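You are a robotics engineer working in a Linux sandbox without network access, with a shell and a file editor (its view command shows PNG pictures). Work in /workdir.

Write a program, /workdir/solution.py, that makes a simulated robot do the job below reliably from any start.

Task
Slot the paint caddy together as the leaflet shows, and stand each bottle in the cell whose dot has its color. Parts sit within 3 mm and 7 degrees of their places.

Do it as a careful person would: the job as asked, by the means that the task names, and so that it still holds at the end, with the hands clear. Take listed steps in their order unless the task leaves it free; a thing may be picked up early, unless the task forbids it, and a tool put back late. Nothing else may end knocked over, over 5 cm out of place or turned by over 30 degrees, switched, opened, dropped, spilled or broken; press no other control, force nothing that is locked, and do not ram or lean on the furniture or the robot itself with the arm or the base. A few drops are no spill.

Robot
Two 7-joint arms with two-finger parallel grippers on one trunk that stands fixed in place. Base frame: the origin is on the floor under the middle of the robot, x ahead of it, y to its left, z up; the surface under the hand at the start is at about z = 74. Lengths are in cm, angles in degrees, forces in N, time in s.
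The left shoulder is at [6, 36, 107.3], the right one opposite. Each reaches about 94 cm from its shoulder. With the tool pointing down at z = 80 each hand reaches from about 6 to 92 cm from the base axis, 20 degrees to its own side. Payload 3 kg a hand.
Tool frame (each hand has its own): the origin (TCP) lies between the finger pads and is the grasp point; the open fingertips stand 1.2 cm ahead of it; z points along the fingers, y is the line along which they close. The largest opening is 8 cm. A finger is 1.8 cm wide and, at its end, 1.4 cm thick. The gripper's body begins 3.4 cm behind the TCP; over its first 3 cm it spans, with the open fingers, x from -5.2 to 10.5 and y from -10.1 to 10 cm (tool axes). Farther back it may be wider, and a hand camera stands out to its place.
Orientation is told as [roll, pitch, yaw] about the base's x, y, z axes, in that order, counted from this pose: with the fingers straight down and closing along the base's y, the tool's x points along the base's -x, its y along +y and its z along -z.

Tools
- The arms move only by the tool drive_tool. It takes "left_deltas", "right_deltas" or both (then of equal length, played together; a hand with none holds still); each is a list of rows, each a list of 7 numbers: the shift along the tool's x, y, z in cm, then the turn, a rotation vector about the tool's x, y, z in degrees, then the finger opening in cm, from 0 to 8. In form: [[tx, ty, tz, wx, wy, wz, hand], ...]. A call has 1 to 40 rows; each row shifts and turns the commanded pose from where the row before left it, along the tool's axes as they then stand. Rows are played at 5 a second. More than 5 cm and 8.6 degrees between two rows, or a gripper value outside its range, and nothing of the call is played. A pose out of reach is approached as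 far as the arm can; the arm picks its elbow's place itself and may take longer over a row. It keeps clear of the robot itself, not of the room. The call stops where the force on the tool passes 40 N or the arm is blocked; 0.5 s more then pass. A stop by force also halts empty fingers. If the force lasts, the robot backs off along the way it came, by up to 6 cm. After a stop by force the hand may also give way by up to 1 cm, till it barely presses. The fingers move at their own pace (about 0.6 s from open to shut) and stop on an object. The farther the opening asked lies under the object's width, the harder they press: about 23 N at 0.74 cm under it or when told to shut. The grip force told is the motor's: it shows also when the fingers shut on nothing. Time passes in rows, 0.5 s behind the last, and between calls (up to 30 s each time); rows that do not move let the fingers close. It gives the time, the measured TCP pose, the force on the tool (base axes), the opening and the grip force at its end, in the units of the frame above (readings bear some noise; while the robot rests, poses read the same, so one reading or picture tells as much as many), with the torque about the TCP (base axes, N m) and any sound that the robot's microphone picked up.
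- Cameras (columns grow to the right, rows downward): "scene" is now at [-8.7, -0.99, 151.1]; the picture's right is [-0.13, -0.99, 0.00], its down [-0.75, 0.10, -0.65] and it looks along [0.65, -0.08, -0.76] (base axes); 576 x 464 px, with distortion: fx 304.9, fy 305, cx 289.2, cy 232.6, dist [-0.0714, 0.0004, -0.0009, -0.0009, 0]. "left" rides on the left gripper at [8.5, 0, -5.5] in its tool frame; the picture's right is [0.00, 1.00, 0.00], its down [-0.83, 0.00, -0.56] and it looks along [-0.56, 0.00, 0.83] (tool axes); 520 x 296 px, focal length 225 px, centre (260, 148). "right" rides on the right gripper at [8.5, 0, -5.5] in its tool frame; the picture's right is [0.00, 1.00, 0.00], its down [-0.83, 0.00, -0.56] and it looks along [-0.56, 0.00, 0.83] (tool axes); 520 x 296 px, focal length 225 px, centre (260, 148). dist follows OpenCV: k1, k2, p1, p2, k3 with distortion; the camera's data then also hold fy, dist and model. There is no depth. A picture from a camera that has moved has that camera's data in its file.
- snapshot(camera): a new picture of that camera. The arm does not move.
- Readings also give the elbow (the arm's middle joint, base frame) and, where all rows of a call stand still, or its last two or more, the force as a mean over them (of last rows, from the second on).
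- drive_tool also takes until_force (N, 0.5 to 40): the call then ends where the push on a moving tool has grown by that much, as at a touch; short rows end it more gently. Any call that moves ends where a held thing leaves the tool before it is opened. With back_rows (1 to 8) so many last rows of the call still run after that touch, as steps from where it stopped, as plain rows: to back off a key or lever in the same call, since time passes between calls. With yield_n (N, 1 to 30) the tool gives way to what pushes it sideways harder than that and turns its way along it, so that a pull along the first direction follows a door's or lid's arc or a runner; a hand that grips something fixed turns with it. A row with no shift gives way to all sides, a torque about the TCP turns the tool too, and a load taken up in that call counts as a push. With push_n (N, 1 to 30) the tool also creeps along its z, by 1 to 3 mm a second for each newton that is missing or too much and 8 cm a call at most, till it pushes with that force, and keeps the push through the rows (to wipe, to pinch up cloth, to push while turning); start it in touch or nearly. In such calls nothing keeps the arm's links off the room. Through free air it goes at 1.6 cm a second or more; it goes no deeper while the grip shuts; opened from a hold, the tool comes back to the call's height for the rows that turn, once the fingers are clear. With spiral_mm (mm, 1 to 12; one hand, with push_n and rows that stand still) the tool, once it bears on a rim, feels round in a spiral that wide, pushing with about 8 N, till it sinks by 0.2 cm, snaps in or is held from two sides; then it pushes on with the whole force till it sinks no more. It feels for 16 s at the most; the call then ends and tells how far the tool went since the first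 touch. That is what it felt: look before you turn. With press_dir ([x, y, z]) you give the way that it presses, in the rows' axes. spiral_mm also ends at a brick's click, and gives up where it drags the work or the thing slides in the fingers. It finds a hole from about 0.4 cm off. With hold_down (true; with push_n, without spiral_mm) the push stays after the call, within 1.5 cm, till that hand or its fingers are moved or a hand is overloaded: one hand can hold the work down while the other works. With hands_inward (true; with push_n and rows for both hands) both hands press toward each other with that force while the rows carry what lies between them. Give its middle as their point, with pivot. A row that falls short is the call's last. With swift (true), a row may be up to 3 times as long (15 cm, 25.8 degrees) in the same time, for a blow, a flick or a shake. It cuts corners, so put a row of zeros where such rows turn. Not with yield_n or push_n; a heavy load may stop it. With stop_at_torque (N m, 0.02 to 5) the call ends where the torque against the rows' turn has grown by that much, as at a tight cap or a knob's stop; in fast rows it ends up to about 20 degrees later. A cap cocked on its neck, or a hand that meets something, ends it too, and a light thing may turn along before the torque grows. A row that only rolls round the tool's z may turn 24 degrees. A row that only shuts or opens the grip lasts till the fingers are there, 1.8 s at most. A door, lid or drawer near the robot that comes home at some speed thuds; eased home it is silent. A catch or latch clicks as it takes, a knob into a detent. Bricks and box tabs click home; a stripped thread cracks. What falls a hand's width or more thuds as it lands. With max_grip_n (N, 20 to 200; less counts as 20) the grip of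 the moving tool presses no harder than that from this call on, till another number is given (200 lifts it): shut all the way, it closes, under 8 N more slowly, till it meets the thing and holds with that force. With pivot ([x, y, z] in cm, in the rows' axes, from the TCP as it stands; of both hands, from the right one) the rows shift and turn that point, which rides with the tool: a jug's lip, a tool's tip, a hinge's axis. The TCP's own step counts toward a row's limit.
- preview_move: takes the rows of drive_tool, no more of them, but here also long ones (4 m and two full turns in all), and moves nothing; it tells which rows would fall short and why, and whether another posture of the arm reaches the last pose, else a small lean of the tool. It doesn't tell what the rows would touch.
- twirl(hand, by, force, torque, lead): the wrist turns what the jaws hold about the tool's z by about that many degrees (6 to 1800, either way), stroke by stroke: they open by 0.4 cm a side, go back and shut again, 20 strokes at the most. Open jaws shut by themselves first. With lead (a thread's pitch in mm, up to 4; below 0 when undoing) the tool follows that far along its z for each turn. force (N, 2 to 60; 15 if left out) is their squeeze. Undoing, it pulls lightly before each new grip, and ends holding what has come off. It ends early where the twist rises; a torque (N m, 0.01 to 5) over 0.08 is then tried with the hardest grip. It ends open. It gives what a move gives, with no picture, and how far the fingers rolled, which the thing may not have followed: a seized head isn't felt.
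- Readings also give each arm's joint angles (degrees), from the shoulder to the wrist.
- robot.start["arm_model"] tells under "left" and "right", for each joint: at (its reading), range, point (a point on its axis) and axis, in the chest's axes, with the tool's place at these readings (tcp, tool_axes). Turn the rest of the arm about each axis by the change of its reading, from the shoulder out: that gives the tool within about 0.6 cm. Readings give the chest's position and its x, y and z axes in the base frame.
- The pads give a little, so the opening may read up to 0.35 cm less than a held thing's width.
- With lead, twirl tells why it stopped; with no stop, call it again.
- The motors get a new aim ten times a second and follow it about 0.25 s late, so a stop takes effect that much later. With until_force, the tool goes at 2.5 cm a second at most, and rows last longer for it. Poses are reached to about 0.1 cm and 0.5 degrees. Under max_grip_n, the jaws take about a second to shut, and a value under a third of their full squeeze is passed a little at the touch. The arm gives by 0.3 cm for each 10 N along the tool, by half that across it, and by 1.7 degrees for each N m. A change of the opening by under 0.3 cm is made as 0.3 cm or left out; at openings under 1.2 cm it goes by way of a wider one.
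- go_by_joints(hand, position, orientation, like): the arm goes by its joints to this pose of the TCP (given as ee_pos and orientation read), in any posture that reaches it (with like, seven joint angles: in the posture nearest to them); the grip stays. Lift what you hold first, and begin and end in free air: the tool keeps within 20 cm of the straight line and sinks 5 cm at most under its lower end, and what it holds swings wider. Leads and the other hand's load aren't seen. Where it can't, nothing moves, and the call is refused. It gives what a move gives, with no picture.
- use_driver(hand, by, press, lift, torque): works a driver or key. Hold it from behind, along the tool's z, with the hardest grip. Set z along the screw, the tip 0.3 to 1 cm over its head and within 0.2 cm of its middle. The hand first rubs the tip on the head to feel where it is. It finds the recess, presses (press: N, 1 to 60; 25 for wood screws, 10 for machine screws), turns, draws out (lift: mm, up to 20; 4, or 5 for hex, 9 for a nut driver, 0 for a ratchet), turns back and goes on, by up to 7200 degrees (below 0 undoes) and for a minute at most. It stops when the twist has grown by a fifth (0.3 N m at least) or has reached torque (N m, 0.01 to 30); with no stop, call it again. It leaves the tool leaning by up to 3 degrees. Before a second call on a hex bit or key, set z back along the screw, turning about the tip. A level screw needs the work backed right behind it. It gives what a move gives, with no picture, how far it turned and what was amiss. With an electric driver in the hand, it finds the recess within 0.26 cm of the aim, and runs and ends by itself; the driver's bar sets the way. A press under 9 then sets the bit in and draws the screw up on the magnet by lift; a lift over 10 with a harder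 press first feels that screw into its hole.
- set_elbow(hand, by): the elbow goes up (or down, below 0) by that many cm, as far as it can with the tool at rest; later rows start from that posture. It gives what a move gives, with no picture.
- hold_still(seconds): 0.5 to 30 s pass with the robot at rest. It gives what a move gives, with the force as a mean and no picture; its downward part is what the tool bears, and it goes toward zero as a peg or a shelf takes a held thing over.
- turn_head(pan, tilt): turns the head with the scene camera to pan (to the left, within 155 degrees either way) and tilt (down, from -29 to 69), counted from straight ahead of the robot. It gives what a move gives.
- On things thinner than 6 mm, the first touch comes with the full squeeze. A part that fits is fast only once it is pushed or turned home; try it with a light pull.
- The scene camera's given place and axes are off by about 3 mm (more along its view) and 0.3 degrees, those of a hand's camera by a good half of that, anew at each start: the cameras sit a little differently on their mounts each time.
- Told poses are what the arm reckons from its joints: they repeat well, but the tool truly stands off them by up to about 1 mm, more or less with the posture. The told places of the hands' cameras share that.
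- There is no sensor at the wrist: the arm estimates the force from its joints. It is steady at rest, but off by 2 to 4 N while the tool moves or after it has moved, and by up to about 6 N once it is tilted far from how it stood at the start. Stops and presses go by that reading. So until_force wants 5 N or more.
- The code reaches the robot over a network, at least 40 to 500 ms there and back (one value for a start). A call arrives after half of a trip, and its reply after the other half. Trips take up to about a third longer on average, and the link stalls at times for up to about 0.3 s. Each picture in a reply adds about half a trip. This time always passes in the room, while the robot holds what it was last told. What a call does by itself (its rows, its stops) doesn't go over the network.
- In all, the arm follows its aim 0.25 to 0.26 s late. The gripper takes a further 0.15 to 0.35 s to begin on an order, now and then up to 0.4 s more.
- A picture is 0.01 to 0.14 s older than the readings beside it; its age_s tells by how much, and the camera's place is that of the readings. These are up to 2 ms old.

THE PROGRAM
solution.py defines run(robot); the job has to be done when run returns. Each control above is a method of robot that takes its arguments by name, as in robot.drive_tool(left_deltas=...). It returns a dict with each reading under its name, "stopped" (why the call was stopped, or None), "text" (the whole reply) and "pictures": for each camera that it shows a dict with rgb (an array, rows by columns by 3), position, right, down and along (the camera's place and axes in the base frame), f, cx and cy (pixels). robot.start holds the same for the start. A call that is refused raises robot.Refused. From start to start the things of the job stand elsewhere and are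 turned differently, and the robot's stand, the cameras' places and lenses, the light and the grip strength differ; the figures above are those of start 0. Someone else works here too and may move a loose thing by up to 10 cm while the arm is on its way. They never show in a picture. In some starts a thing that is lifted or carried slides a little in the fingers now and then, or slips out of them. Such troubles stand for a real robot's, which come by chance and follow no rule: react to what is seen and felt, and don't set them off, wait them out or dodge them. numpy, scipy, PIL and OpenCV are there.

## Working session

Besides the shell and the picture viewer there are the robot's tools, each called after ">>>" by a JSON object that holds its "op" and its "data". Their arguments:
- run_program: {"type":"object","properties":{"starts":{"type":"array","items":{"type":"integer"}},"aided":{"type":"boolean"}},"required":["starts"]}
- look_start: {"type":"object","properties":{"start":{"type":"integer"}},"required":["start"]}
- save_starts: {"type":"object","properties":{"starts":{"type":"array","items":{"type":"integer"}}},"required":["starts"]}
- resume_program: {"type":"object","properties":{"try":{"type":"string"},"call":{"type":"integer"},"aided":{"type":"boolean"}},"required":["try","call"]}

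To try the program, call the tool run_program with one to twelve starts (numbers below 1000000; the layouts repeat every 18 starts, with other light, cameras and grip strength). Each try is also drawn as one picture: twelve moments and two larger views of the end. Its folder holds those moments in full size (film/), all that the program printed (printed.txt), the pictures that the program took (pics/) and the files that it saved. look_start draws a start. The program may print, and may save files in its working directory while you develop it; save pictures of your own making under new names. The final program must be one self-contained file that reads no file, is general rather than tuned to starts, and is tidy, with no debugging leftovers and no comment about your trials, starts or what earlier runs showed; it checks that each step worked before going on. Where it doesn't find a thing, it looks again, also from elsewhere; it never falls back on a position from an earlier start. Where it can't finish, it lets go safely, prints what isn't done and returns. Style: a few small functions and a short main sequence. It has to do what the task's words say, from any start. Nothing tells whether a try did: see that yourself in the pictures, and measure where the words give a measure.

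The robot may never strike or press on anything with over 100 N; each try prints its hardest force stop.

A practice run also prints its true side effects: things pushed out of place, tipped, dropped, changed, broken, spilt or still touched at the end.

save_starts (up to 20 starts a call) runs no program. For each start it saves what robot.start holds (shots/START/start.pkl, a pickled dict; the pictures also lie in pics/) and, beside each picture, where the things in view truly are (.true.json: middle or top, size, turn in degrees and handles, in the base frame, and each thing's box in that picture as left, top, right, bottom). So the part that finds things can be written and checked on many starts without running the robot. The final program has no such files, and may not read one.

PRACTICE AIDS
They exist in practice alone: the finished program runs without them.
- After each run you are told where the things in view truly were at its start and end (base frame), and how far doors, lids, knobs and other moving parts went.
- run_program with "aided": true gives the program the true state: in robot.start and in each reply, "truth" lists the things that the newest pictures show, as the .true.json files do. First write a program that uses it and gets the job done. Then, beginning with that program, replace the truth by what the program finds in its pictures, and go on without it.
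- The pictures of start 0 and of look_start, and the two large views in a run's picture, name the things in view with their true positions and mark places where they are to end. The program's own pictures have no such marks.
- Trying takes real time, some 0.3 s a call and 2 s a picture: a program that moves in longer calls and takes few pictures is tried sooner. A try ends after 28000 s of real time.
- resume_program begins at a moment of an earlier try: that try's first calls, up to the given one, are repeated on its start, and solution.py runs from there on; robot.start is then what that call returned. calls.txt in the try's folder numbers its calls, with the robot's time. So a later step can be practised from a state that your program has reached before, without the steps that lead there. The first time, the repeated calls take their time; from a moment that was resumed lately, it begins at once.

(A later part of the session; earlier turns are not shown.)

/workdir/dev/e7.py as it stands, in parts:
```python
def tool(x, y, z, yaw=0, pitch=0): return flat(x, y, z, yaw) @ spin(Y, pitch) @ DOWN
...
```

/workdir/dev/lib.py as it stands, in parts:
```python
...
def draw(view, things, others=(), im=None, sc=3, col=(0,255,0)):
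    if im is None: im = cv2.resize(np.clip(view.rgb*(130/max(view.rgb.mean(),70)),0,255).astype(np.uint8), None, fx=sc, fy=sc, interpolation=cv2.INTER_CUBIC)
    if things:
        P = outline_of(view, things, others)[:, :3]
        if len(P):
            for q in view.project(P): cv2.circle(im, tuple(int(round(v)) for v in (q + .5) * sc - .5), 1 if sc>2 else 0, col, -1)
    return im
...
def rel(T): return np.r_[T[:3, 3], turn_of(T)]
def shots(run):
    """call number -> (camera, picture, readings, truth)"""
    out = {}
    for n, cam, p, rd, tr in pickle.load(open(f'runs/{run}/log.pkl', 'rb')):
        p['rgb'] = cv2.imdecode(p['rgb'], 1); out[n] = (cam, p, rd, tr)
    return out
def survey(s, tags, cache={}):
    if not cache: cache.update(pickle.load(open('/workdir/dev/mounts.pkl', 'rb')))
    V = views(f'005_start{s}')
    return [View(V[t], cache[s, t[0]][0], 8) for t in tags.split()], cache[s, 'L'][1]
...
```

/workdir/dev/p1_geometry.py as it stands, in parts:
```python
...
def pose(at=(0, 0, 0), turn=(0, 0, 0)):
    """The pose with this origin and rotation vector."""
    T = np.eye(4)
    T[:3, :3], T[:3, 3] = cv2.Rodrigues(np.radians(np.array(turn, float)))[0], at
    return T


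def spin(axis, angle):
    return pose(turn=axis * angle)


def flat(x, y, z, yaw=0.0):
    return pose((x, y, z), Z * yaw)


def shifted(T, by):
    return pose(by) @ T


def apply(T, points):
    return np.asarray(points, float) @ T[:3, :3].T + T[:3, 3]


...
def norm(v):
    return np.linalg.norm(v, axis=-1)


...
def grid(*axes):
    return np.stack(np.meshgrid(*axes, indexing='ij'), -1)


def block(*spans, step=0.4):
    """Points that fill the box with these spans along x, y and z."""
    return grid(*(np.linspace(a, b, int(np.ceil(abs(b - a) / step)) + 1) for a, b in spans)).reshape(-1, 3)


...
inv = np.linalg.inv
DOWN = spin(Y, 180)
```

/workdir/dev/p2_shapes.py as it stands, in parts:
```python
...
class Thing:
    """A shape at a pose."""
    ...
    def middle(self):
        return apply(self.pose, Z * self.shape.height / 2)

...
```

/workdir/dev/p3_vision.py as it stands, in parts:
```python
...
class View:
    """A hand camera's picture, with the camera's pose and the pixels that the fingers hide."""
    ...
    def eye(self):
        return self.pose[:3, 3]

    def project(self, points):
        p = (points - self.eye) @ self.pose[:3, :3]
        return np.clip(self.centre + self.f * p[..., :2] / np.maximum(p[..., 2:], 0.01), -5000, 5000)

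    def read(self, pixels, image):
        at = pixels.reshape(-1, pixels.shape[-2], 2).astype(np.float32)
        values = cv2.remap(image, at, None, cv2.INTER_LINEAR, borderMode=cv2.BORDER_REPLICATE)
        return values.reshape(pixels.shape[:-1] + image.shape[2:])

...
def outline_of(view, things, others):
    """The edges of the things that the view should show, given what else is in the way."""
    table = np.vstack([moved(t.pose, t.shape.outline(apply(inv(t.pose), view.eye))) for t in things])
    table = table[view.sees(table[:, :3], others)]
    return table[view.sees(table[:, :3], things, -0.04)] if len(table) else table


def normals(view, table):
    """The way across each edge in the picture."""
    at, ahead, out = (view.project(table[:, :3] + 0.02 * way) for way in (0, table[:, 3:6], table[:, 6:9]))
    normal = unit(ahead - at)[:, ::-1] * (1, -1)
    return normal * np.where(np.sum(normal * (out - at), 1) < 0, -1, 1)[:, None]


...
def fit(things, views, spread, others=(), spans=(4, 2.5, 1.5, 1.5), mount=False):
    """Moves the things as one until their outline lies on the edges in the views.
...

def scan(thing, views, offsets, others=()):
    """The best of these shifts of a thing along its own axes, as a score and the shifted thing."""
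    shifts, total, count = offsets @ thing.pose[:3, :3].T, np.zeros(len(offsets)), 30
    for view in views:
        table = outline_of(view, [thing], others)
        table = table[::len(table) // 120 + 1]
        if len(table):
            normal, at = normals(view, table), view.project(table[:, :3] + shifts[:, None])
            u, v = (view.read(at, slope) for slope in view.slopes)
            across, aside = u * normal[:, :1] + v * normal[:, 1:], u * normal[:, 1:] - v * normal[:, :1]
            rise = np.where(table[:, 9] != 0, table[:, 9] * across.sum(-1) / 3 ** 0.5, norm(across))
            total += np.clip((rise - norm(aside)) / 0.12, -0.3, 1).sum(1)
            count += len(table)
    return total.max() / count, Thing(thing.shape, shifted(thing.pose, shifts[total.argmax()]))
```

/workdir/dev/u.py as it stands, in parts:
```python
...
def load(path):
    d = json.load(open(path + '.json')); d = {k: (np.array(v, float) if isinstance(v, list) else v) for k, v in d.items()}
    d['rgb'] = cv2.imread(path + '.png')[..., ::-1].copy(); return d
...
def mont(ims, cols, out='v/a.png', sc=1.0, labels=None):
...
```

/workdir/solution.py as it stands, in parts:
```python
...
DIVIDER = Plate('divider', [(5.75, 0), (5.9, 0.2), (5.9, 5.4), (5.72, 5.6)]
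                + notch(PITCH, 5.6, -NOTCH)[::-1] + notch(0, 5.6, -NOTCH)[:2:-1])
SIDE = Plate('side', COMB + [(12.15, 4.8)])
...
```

View /workdir/v/a.png

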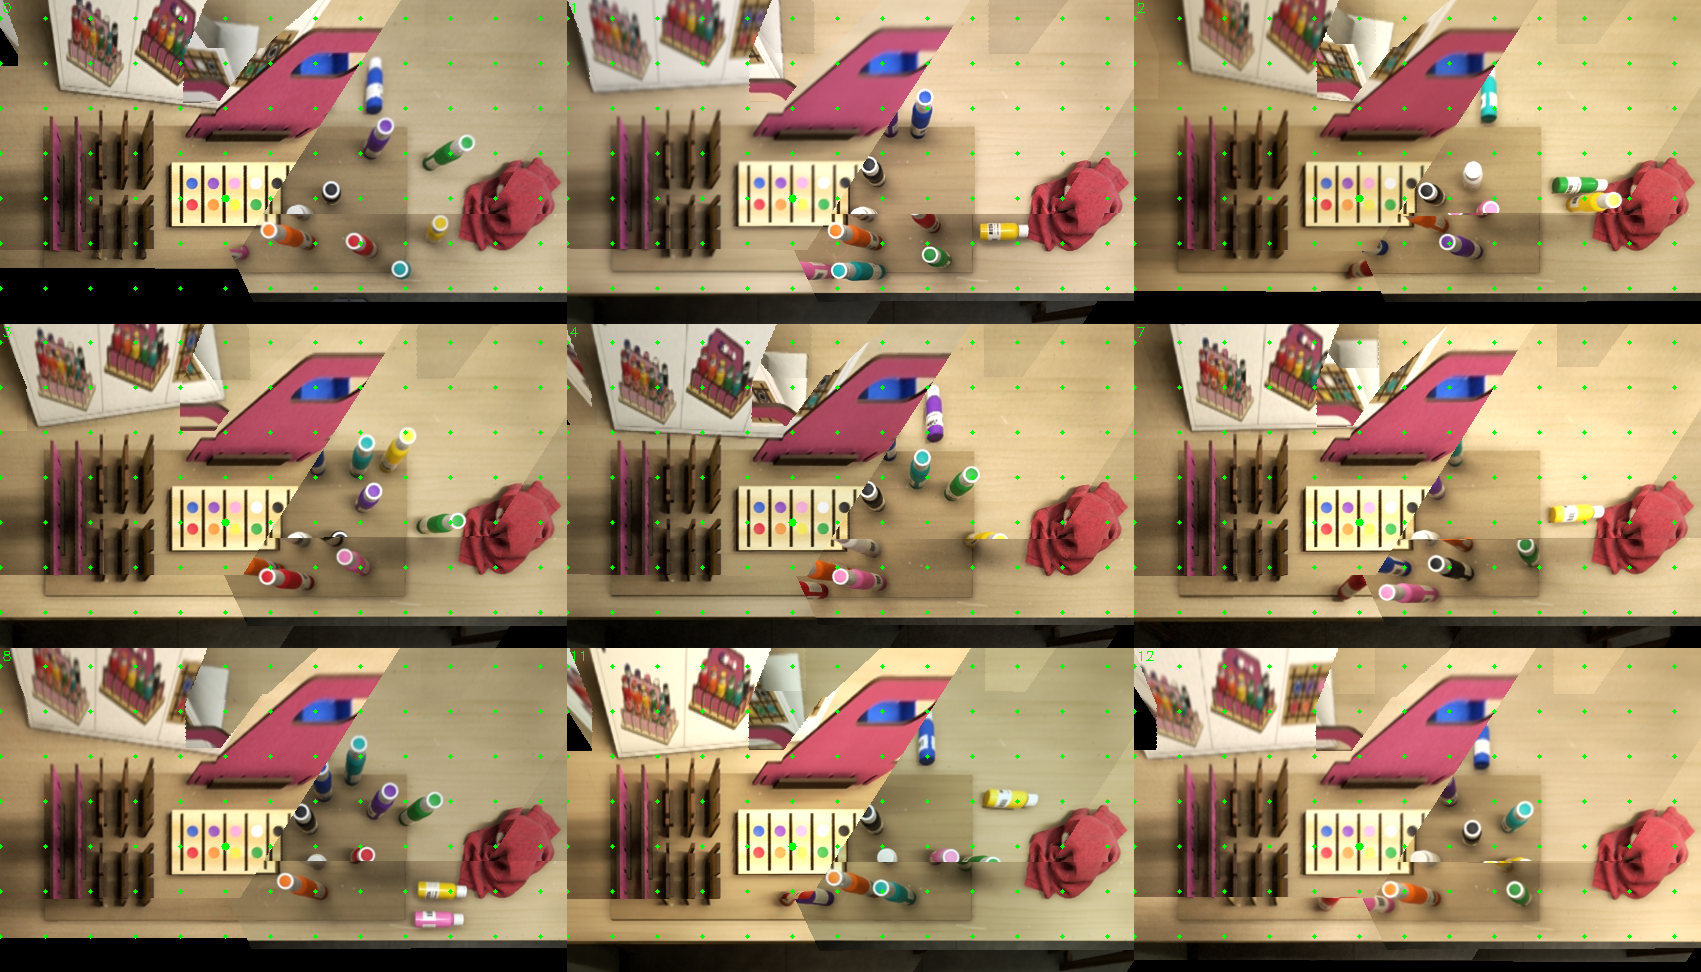

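```bash
cd /workdir
python3 - <<'E'
s = open('dev/p3_vision.py').read()
s = s[:s.index('def scan')] + '''def scan(thing, views, moves, others=(), costs=0):
    """The best of these small moves of a thing in its own frame, as a score and the moved thing."""
    poses, total, count = thing.pose @ moves, np.zeros(len(moves)), 30
    for view in views:
        table = outline_of(view, [thing], others)
        table = table[::len(table) // 160 + 1]
        if len(table):
            points = apply(inv(thing.pose), table[:, :3]) @ poses[:, :3, :3].transpose(0, 2, 1) + poses[:, None, :3, 3]
            normal, at = normals(view, table), view.project(points)
            u, v = (view.read(at, slope) for slope in view.slopes)
            across, aside = u * normal[:, :1] + v * normal[:, 1:], u * normal[:, 1:] - v * normal[:, :1]
            rise = np.where(table[:, 9] != 0, table[:, 9] * across.sum(-1) / 3 ** 0.5, norm(across))
            total += np.clip((rise - norm(aside)) / 0.12, -0.3, 1).sum(1)
            count += len(table)
    scores = total / count - costs
    return scores.max(), Thing(thing.shape, poses[scores.argmax()])
'''
open('dev/p3_vision.py','w').write(s)
s = open('dev/p1_geometry.py').read()
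s = s.replace('''def shifted(T, by):''', '''def shifts(offsets):
    moves = np.tile(np.eye(4), (len(offsets), 1, 1))
    moves[:, :3, 3] = offsets
    return moves


def shifted(T, by):''')
open('dev/p1_geometry.py','w').write(s)
E
cat > /tmp/a.py <<'E'
exec(open('/workdir/dev/lib.py').read())
def inhand(v, shape, held):
    thing = Thing(shape, v.tool @ held); pivot = pose(inv(held)[:3, 3])
    offs = block((-.16, .16), (0, 0), (-1.2, .24), step=.08); turns = np.arange(-12, 12.1, 1)
    moves = np.concatenate([pivot @ spin(Y, a) @ inv(pivot) @ shifts(offs) for a in turns])
    costs = (0.002 * np.abs(turns)[:, None] + 0.05 * np.abs(offs[:, 0]) + 0.01 * np.abs(offs[:, 2])).ravel()
    sc, t = scan(thing, [v], moves, costs=costs)
    T, sh = fit([t], [v], [.1, .15, .1, .3, 1, .3], spans=(2.5, 2, 1.5))
    return T, sc, sh
for run in ('007_start23', '007_start32', '007_start31'):
    S = shots(run); ns = [n for n in sorted(S) if S[n][0] == 'left' and 0.3 < S[n][2]['left_width'] < 0.8]
    rows=[]
    for n in ns:
        v = View(S[n][1], np.eye(4), .55); tr = [t for t in S[n][3] if 'caddy' in t['name']]
        t = min(tr, key=lambda t: norm(np.array(t['centre']) - v.tool[:3,3])); shape = DIVIDER if 'div' in t['name'] else SIDE
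        if norm(np.array(t['centre']) - v.tool[:3,3]) > 4: continue
        held = inv(pose((0, 0, shape.height - .1)) @ DOWN); t0 = time.time()
        T, sc, sh = inhand(v, shape, held)
        e = Thing(shape, T).middle - t['centre']; d = rel(inv(v.tool @ held) @ T)
        rows.append(np.r_[n, shape is SIDE, t['centre'][2] - Thing(shape, v.tool@held).middle[2], e, d[4], sc, sh])
    rows = np.array(rows)
    for k in (0,1):
        r = rows[rows[:,1]==k]
        if len(r): print(run, k, len(r), 'med', np.median(r[:,3:],0), 'sd', r[:,3:].std(0), time.time()-t0)
        m = np.median(r[:,3:7],0); bad = r[(np.abs(r[:,3:7]-m) > (.13,.13,.15,1.5)).any(1)]
        if len(bad): print(bad[:8])
E
python3 /tmp/a.py
```

```text
007_start23 0 28 med [ 0.25  0.15 -0.02 -0.93  0.29  0.53] sd [0.4  0.03 0.5  5.95 0.05 0.17] 0.023123979568481445
[[ 10.     0.    -0.02   0.05   0.14   0.07   0.7    0.29   0.66]
 [ 14.     0.    -0.52  -0.     0.18   0.08   0.98   0.38   0.67]
 [ 16.     0.    -0.61   0.24   0.13   0.2   -0.67   0.35   0.7 ]
 [ 18.     0.    -0.57   0.14   0.18   0.33  -1.18   0.26   0.63]
 [ 28.     0.     0.04   0.77   0.14  -0.95 -11.02   0.3    0.28]
 [ 30.     0.     0.04   0.04   0.19   0.05   0.7    0.4    0.63]
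 [ 32.     0.     0.02   0.06   0.13   0.06   0.57   0.43   0.72]
 [ 43.     0.    -0.03  -0.01   0.16   0.16   0.98   0.21   0.5 ]]
007_start23 1 10 med [-0.26  0.12  0.18  7.41  0.35  0.53] sd [0.3  0.02 0.34 5.97 0.07 0.09] 0.02381610870361328
[[117.     1.    -0.08  -0.17   0.1    0.35   6.57   0.43   0.6 ]
 [119.     1.    -0.09   0.39   0.14  -0.67  -6.06   0.34   0.51]
 [133.     1.    -0.05  -0.35   0.11   0.25   8.94   0.32   0.48]
 [135.     1.    -0.04  -0.45   0.09   0.32   7.34   0.51   0.74]
 [137.     1.     0.01   0.43   0.14  -0.55  -8.02   0.35   0.5 ]]
007_start32 0 25 med [-0.15 -0.01  0.08 -0.6   0.53  0.64] sd [0.09 0.04 0.08 0.93 0.06 0.05] 0.016269683837890625
[[39.    0.   -0.49  0.02  0.03  0.18 -3.35  0.54  0.62]
 [43.    0.   -0.44  0.06 -0.01  0.14 -3.47  0.54  0.64]
 [45.    0.   -0.46 -0.12 -0.    0.3  -2.12  0.51  0.6 ]
 [61.    0.   -0.26  0.12 -0.04  0.09 -2.76  0.55  0.59]
 [99.    0.   -0.44 -0.28 -0.05  0.35 -1.44  0.45  0.53]]
007_start32 1 5 med [-0.08  0.02 -0.15  0.48  0.53  0.78] sd [0.16 0.02 0.22 1.   0.06 0.08] 0.01670050621032715
[[109.     1.     0.01  -0.04   0.02   0.19  -0.14   0.43   0.59]
 [111.     1.     0.05  -0.13  -0.02  -0.37   2.09   0.53   0.79]
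 [115.     1.     0.06  -0.36   0.02  -0.37   2.36   0.53   0.78]
 [117.     1.     0.03   0.12  -0.01   0.06   0.48   0.41   0.69]]
007_start31 0 30 med [ 0.45 -0.11 -0.32 -6.11  0.24  0.35] sd [0.34 0.03 0.44 3.93 0.03 0.12] 0.01658034324645996
[[ 10.     0.    -0.07   0.4   -0.12  -0.37  -3.25   0.19   0.33]
 [ 12.     0.    -0.06   0.69  -0.15  -0.69  -7.63   0.27   0.41]
 [ 14.     0.    -0.06   0.82  -0.08  -0.87 -12.42   0.26   0.33]
 [ 16.     0.    -0.07   0.51  -0.13  -0.54  -6.35   0.28   0.41]
 [ 28.     0.    -0.04  -0.25  -0.15   0.1   -0.29   0.22   0.67]
 [ 30.     0.    -0.08  -0.2   -0.11  -0.06  -0.13   0.22   0.6 ]
 [ 32.     0.    -0.06  -0.27  -0.17   0.12  -0.38   0.28   0.76]
 [ 34.     0.    -0.05   0.45  -0.16  -0.71  -7.91   0.22   0.34]]
007_start31 1 10 med [ 0.28 -0.09 -0.81 -7.37  0.3   0.42] sd [0.21 0.03 0.35 3.97 0.04 0.04] 0.01711249351501465
[[118.     1.     0.18   0.31  -0.11  -0.31  -9.82   0.25   0.38]
 [120.     1.     0.09   0.15  -0.1   -0.81  -1.84   0.3    0.43]
 [122.     1.     0.13   0.59  -0.07   0.02 -11.86   0.31   0.4 ]
 [124.     1.     0.11   0.58  -0.14  -0.12 -11.82   0.33   0.41]
 [126.     1.     0.1    0.66  -0.08  -0.41 -11.82   0.25   0.42]
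 [136.     1.     0.04   0.03  -0.13  -0.9   -2.94   0.24   0.42]
 [138.     1.    -0.03   0.25  -0.14  -0.83  -3.95   0.34   0.5 ]
 [140.     1.     0.02   0.57  -0.05  -0.92 -10.78   0.31   0.49]]
```

```bash
cd /workdir; cat dev/e2.py; ls runs/004_start0 runs/004_start0/pics | head -40
```

```text
def run(robot):
    L, Rr = Arm(robot, 'left'), Arm(robot, 'right')
    L.go([46.7, 18.5, 86], rpy(0, 0, 0), 2.5)
    L.go([46.7, 18.5, 80.5]); snap(robot, 'left', 'pre')
    r = L.go(w=0); print(r['left_gripper_force']); snap(robot, 'left', 'grip')
    L.go([46.7, 18.5, 86], step=1); L.go([46, 10, 104]); snap(robot, 'left', 'held')
    Rr.go([50, -25, 108])
    p, R = aim([46, -10, 104], [46, 10, 103], 90)
    print(p, R)
    Rr.go(p + [0, -8, 0], R); snap(robot, 'right', 'hand')
    Rr.go(p + [0, 2, 0], R); snap(robot, 'right', 'hand')
    Rr.go(p + [0, 6, -3], R); snap(robot, 'right', 'hand')
    Rr.go(p + [0, -4, 0], R)
    L.go(R=rpy(0, 0, -90)); snap(robot, 'right', 'hand')
    Rr.go(p + [0, 3, -2], R); snap(robot, 'right', 'hand')
    Rr.go(p + [0, -10, 0], R)
    L.go(R=rpy(0, 0, 0))
    Rr.go([50, -30, 108], rpy(0, 0, 0))
    L.go([54.7, 11, 90]); L.go([54.7, 11, 82.5]); snap(robot, 'left', 'above'); snap(robot, 'right', 'above')
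    L.go([54.7, 11, 80.5], step=0.15, until_force=6); snap(robot, 'left', 'in')
    L.go(w=2.5); L.go([54.7, 11, 88]); snap(robot, 'left', 'after')
    # is the base fixed?
    L.go([44, 0, 88], w=0); L.go([44, 0, 76.5]); L.go([50, 0, 76.5], step=0.2, until_force=12)
    L.go([44, 0, 76.5]); L.go([54, -3, 95], w=8); snap(robot, 'left', 'after')
runs/004_start0:
calls.txt
film
film.png
log.pkl
pics
printed.txt
solution.py

runs/004_start0/pics:
000_left.json
000_left.png
000_right.json
000_right.png
000_scene.json
000_scene.png
003_left.json
003_left.png
006_left.json
006_left.png
009_left.json
009_left.png
013_right.json
013_right.png
015_right.json
015_right.png
018_right.json
018_right.png
022_right.json
022_right.png
024_right.json
024_right.png
032_left.json
032_left.png
033_right.json
033_right.png
035_left.json
035_left.png
039_left.json
039_left.png
```

```bash
cd /workdir; cat > /tmp/a.py <<'E'
exec(open('/workdir/dev/lib.py').read())
BODY = [((-1.8, 1.8), (-10, 10), (-6, -3.5)), ((-3, 3), (-10, 10), (-10, -6)), ((-5.2, -2.8), (-1.6, 1.6), (-8.3, -4.2)), ((3, 8), (-1.5, 1.5), (-10, -6.4)), ((7.6, 11), (-2.2, 2.2), (-8.3, -4.8)), ((-4.5, 4.5), (-4.5, 4.5), (-26, -10))]
ims = []
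for n, yaw in ((13, 0), (22, -90)):
    p = load(f'runs/004_start0/pics/{n:03d}_right'); v = View(p, np.eye(4), 8); T = flat(46, 10, 104, yaw) @ DOWN
    im = draw(v, [], sc=2)
    for b in BODY:
        c = grid(*b).reshape(-1,3); q = ((v.project(apply(T, c))+.5)*2).astype(int)
        for i in range(8):
            for k in (1,2,4):
                if not i & k: cv2.line(im, tuple(q[i]), tuple(q[i|k]), (0,255,0), 1)
    ims.append(im)
mont(ims, 2, sc=.9)
E
python3 /tmp/a.py
```

```text
(no output)
```

View /workdir/v/a.png

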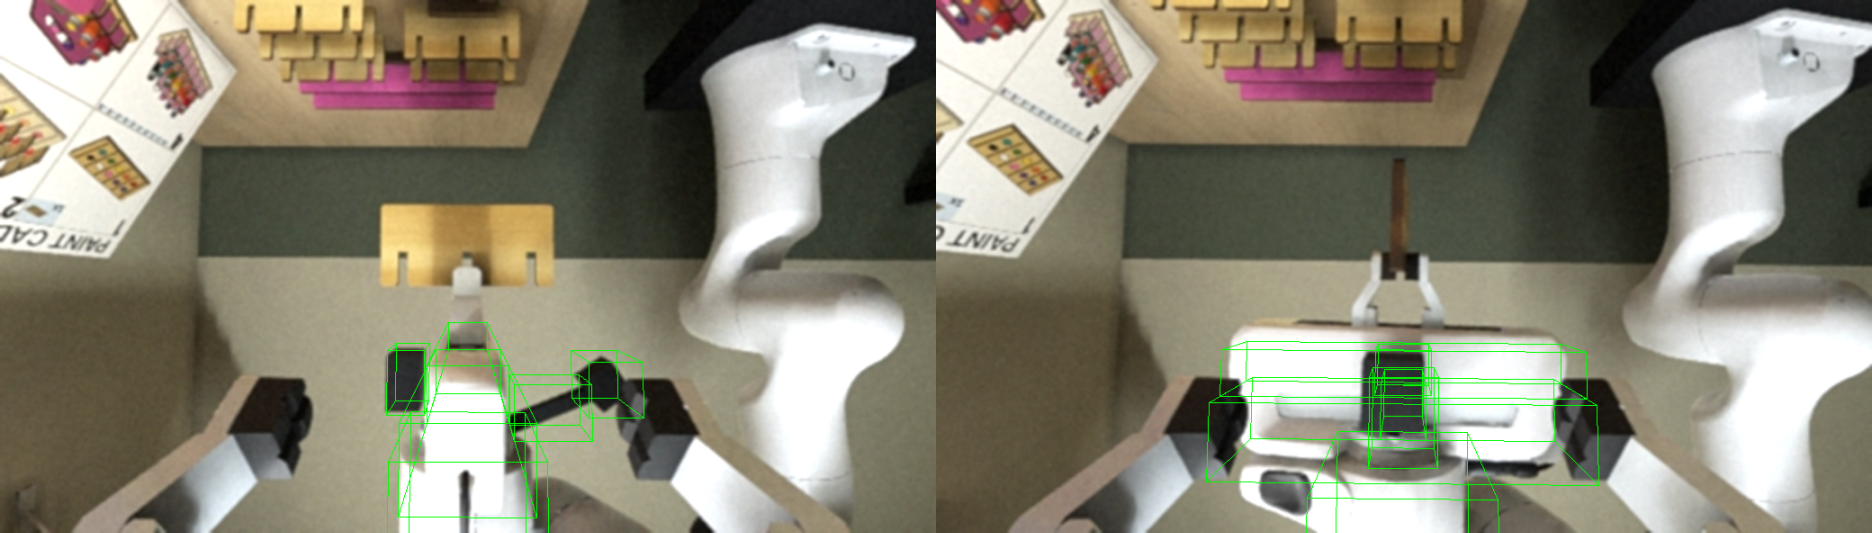

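```bash
cd /workdir; ls dev dev/old; cat dev/p1_geometry.py dev/p2_shapes.py
```

```text
dev:
base.py
build.sh
dbg.py
e1.py
e2.py
e3.py
e4.py
e5.py
e6.py
e7.py
lib.py
mont.py
mounts.pkl
old
p1_geometry.py
p2_shapes.py
p2_vision.py
p3_vision.py
p4_find.py
u.py

dev/old:
p1_geometry.py
p2_vision.py
p3_base.py
p4_plates.py
p5_hand.py
"""Slots the paint caddy together and stands each bottle in the cell whose dot has its colour.

Lengths are in cm and angles in degrees. A pose is a 4 x 4 matrix in the robot's base frame.
"""
import itertools

import cv2
import numpy as np
from scipy.optimize import linear_sum_assignment
from scipy.spatial.transform import Rotation

TABLE, MAT, FLOOR = 74.0, 74.9, 76.3    # heights of the table, the mat and the caddy's floor
PITCH, THICK, GROOVE, NOTCH = 4.4, 0.6, 0.8, 2.4
SLOTS = PITCH * np.arange(2.5, -3, -1)
CELLS = [(x * PITCH, y * PITCH) for x in (0.5, -0.5) for y in (2, 1, 0, -1, -2)]
X, Y, Z = np.eye(3)


class Trouble(Exception):
    """A step did not work."""


# ---------------------------------------------------------------- geometry

def pose(at=(0, 0, 0), turn=(0, 0, 0)):
    """The pose with this origin and rotation vector."""
    T = np.eye(4)
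    T[:3, :3], T[:3, 3] = cv2.Rodrigues(np.radians(np.array(turn, float)))[0], at
    return T


def spin(axis, angle):
    return pose(turn=axis * angle)


def flat(x, y, z, yaw=0.0):
    return pose((x, y, z), Z * yaw)


def shifts(offsets):
    moves = np.tile(np.eye(4), (len(offsets), 1, 1))
    moves[:, :3, 3] = offsets
    return moves


def shifted(T, by):
    return pose(by) @ T


def apply(T, points):
    return np.asarray(points, float) @ T[:3, :3].T + T[:3, 3]


def turn_of(T):
    return Rotation.from_matrix(T[:3, :3]).as_rotvec(degrees=True)


def yaw_of(T):
    return np.degrees(np.arctan2(T[1, 0], T[0, 0]))


def norm(v):
    return np.linalg.norm(v, axis=-1)


def unit(v):
    return v / (norm(v)[..., None] + 1e-9)


def grid(*axes):
    return np.stack(np.meshgrid(*axes, indexing='ij'), -1)


def block(*spans, step=0.4):
    """Points that fill the box with these spans along x, y and z."""
    return grid(*(np.linspace(a, b, int(np.ceil(abs(b - a) / step)) + 1) for a, b in spans)).reshape(-1, 3)


def rectangle(x, y, half_x, half_y):
    return np.array([(x + i * half_x, y + j * half_y, 0) for i, j in ((-1, -1), (1, -1), (1, 1), (-1, 1))])


def ring(radius, count, height=0.0):
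    a = (np.arange(count) + 0.5) * 2 * np.pi / count
    return np.column_stack([radius * np.cos(a), radius * np.sin(a), np.full(count, height)])


def along(corners, step, margin=0.08):
    """Points on the sides of a closed outline, and each side's direction."""
    points, ways = [], []
    for a, b in zip(corners, np.roll(corners, -1, 0)):
        length = norm(b - a)
        count = max(1, int((length - 2 * margin) / step))
        share = (margin + (length - 2 * margin) * (np.arange(count) + 0.5) / count) / length
        points.append(a + share[:, None] * (b - a))
        ways.append(np.tile((b - a) / length, (count, 1)))
    return np.vstack(points), np.vstack(ways)


inv = np.linalg.inv
DOWN = spin(Y, 180)


# ---------------------------------------------------------------- the things of the job
# A shape has a cloud of points, a gap(points) that is negative inside it, and an outline(eye):
# one row for each piece of edge, made by edges().

def edges(points, ways, outs, tones):
    """Rows of an edge's place, its direction, a way across it and how it brightens that way (0: unknown)."""
    table = np.empty((len(points), 10))
    table[:, :3], table[:, 3:6], table[:, 6:9], table[:, 9] = points, ways, outs, tones
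    return table


def moved(T, table):
    return edges(apply(T, table[:, :3]), table[:, 3:6] @ T[:3, :3].T, table[:, 6:9] @ T[:3, :3].T, table[:, 9])


class Thing:
    """A shape at a pose."""

    def __init__(self, shape, where):
        self.shape, self.pose = shape, where

    @property
    def cloud(self):
        return apply(self.pose, self.shape.cloud)

    @property
    def middle(self):
        return apply(self.pose, Z * self.shape.height / 2)

    def hides(self, points, eye, margin):
        """Whether the lines of sight from eye to the points pass through this thing."""
        T = inv(self.pose)
        points, eye = apply(T, points), apply(T, eye)
        rays = eye - points + 1e-9
        walls = (self.shape.bounds[:, None] + np.array([-margin, margin])[:, None, None] - points) / rays
        enter, leave = np.maximum(walls.min(0).max(1), 0), np.minimum(walls.max(0).min(1), 1)
        hit = enter < leave
        if hit.any():
            shares = np.linspace(enter[hit], leave[hit], 16, axis=1)[..., None]
            hit[hit] = self.shape.gap(points[hit, None] + shares * rays[hit, None]).min(1) < margin
        return hit


class Plate:
    """A flat part: x runs along it, y across it and z up from the middle of its lower edge."""

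    def __init__(self, name, *halves):
        loops = [np.array([(x, 0, z) for x, z in half + [(-x, z) for x, z in half[::-1]]], float) for half in halves]
        self.name, self.corners = name, loops[0]
        self.length, self.height = np.ptp(self.corners[:, 0]), self.corners[:, 2].max()
        self.bounds = np.array([self.corners.min(0) - Y * THICK / 2, self.corners.max(0) + Y * THICK / 2])
        self.points, self.ways = (np.vstack(column) for column in zip(*(along(loop, 0.3) for loop in loops)))
        self.outs = np.cross(Y, self.ways)
        self.top = np.ptp(self.corners[self.corners[:, 2] == self.height, 0])
        mask = cv2.fillPoly(np.zeros((900, 1400), np.uint8), [self._pixels(loop) for loop in loops], 1)
        self.distance = (cv2.distanceTransform(1 - mask, cv2.DIST_L2, 3) - cv2.distanceTransform(mask, cv2.DIST_L2, 3)) / 50
        cloud = np.vstack([block(*self.bounds.T, step=0.3), self.points + Y * THICK / 2, self.points - Y * THICK / 2])
        self.cloud = cloud[self.gap(cloud) < 0.03]

    @staticmethod
    def _pixels(points):
        return np.clip(points[..., ::2] * 50 + (700, 75), 0, (1399, 899)).round().astype(np.int32)

    def gap(self, points):
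        column, row = np.moveaxis(self._pixels(points), -1, 0)
        return np.maximum(self.distance[row, column], np.abs(points[..., 1]) - THICK / 2)

    def outline(self, eye):
        """The cut rim is darker than whatever lies beside it, unless it faces up to the light."""
        rim, dark = np.sum(self.outs * unit(eye - self.points), 1) > 0.05, self.outs[:, 2] < 0.5
        tables = []
        for side in (Y, -Y):
            points = self.points + side * THICK / 2
            if side @ eye > THICK / 2:
                tables.append(edges(points, self.ways, -self.outs, rim & dark))
            else:
                tables.append(edges(points, self.ways, side, dark)[rim])
        ways = unit(np.roll(self.corners, -1, 0) - self.corners)
        facing = np.sum(np.cross(Y, ways) * unit(eye - self.corners), 1) > 0.1
        folds = facing | np.roll(facing, 1)
        tables += [edges(self.corners + y * Y, Y, ways, 0)[folds] for y in (-0.16, -0.05, 0.05, 0.16)]
        return np.vstack(tables)


def notch(x, z, depth):
    """The corners of a notch with a bevelled mouth at height z, from left to right."""
    bevel = z + np.sign(depth) * 0.3
    return [(x - 0.5, z), (x - 0.35, bevel), (x - 0.35, z + depth),
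            (x + 0.35, z + depth), (x + 0.35, bevel), (x + 0.5, z)]


COMB = [corner for x in SLOTS[2::-1] for corner in notch(x, 0, NOTCH)] + [(12.4, 0), (12.4, 4.6), (12.2, 4.8)]
DIVIDER = Plate('divider', [(5.9, 0), (5.9, 5.4), (5.72, 5.6)] + notch(PITCH, 5.6, -NOTCH)[::-1]
                + notch(0, 5.6, -NOTCH)[:2:-1])
SIDE = Plate('side', COMB)
HANDLE = Plate('handle', COMB + [(10.05, 4.8), (6.95, 13.8), (6.55, 14.35), (5.9, 14.6)],
               [(3.05, 13), (3.95, 12.63), (4.3, 11.75), (3.95, 10.87), (3.05, 10.5)])


class Base:
    """The caddy's base: its origin is the middle of its top, and its slots run along x."""
    name, height = 'base', 0.0
    bounds = np.array([(-6.6, -13, MAT - FLOOR), (6.6, 13, 0)])
    cloud = block((-6.6, 6.6), (-13, 13), (0, 0), step=0.3)

    def __init__(self):
        shapes = [(rectangle(0, 0, 6.6, 13), 0.5, -1)] + [(rectangle(0, y, 5.95, 0.35), 0.3, 1) for y in SLOTS]
        shapes += [(ring(1.2, 16) + (x, y, 0), 1, 0) for x, y in CELLS]
        sides = [(*along(corners, step), tone) for corners, step, tone in shapes]
        self.table = np.vstack([edges(points, ways, np.cross(ways, Z), tone) for points, ways, tone in sides])

    def gap(self, points):
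        return np.maximum(self.bounds[0] - points, points - self.bounds[1]).max(-1)

    def outline(self, eye):
        return self.table


class Bottle:
    """A paint bottle: z runs up its axis from its foot to its white cap."""
    name, height = 'bottle', 10.0
    bounds = np.array([(-1.7, -1.7, 0), (1.7, 1.7, 10)])

    def __init__(self):
        self.cloud = np.vstack([ring(self.radius(z), 28, z) for z in np.linspace(0, 10, 31)]
                               + [ring(r, 12, z) for r in (0.1, 0.5, 0.9) for z in (0, 10)])

    @staticmethod
    def radius(z):
        return np.interp(z, (7.2, 8.1), (1.7, 1.2))

    def gap(self, points):
        return np.maximum(norm(points[..., :2]) - self.radius(points[..., 2]), np.abs(points[..., 2] - 5) - 5)

    def outline(self, eye):
        circles = [ring(1.7, 32), ring(1.2, 32, 8.1), ring(1.2, 40, 10), ring(0.85, 28, 10)]
        tables = [edges(points, np.cross(Z, points), points * (1, 1, 0), 0) for points in circles]
        heights = np.r_[0.5:7.1:0.3, 8.3:9.9:0.3]
        radii = self.radius(heights)
        for sign in (1, -1):
            a = np.arctan2(eye[1], eye[0]) + sign * np.arccos(radii / max(norm(eye[:2]), 1.7))
            outs = np.column_stack([np.cos(a), np.sin(a), 0 * a])
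            tables.append(edges(outs * radii[:, None] + heights[:, None] * Z, Z, outs, 0))
        return np.vstack(tables)


BASE, BOTTLE = Base(), Bottle()
```

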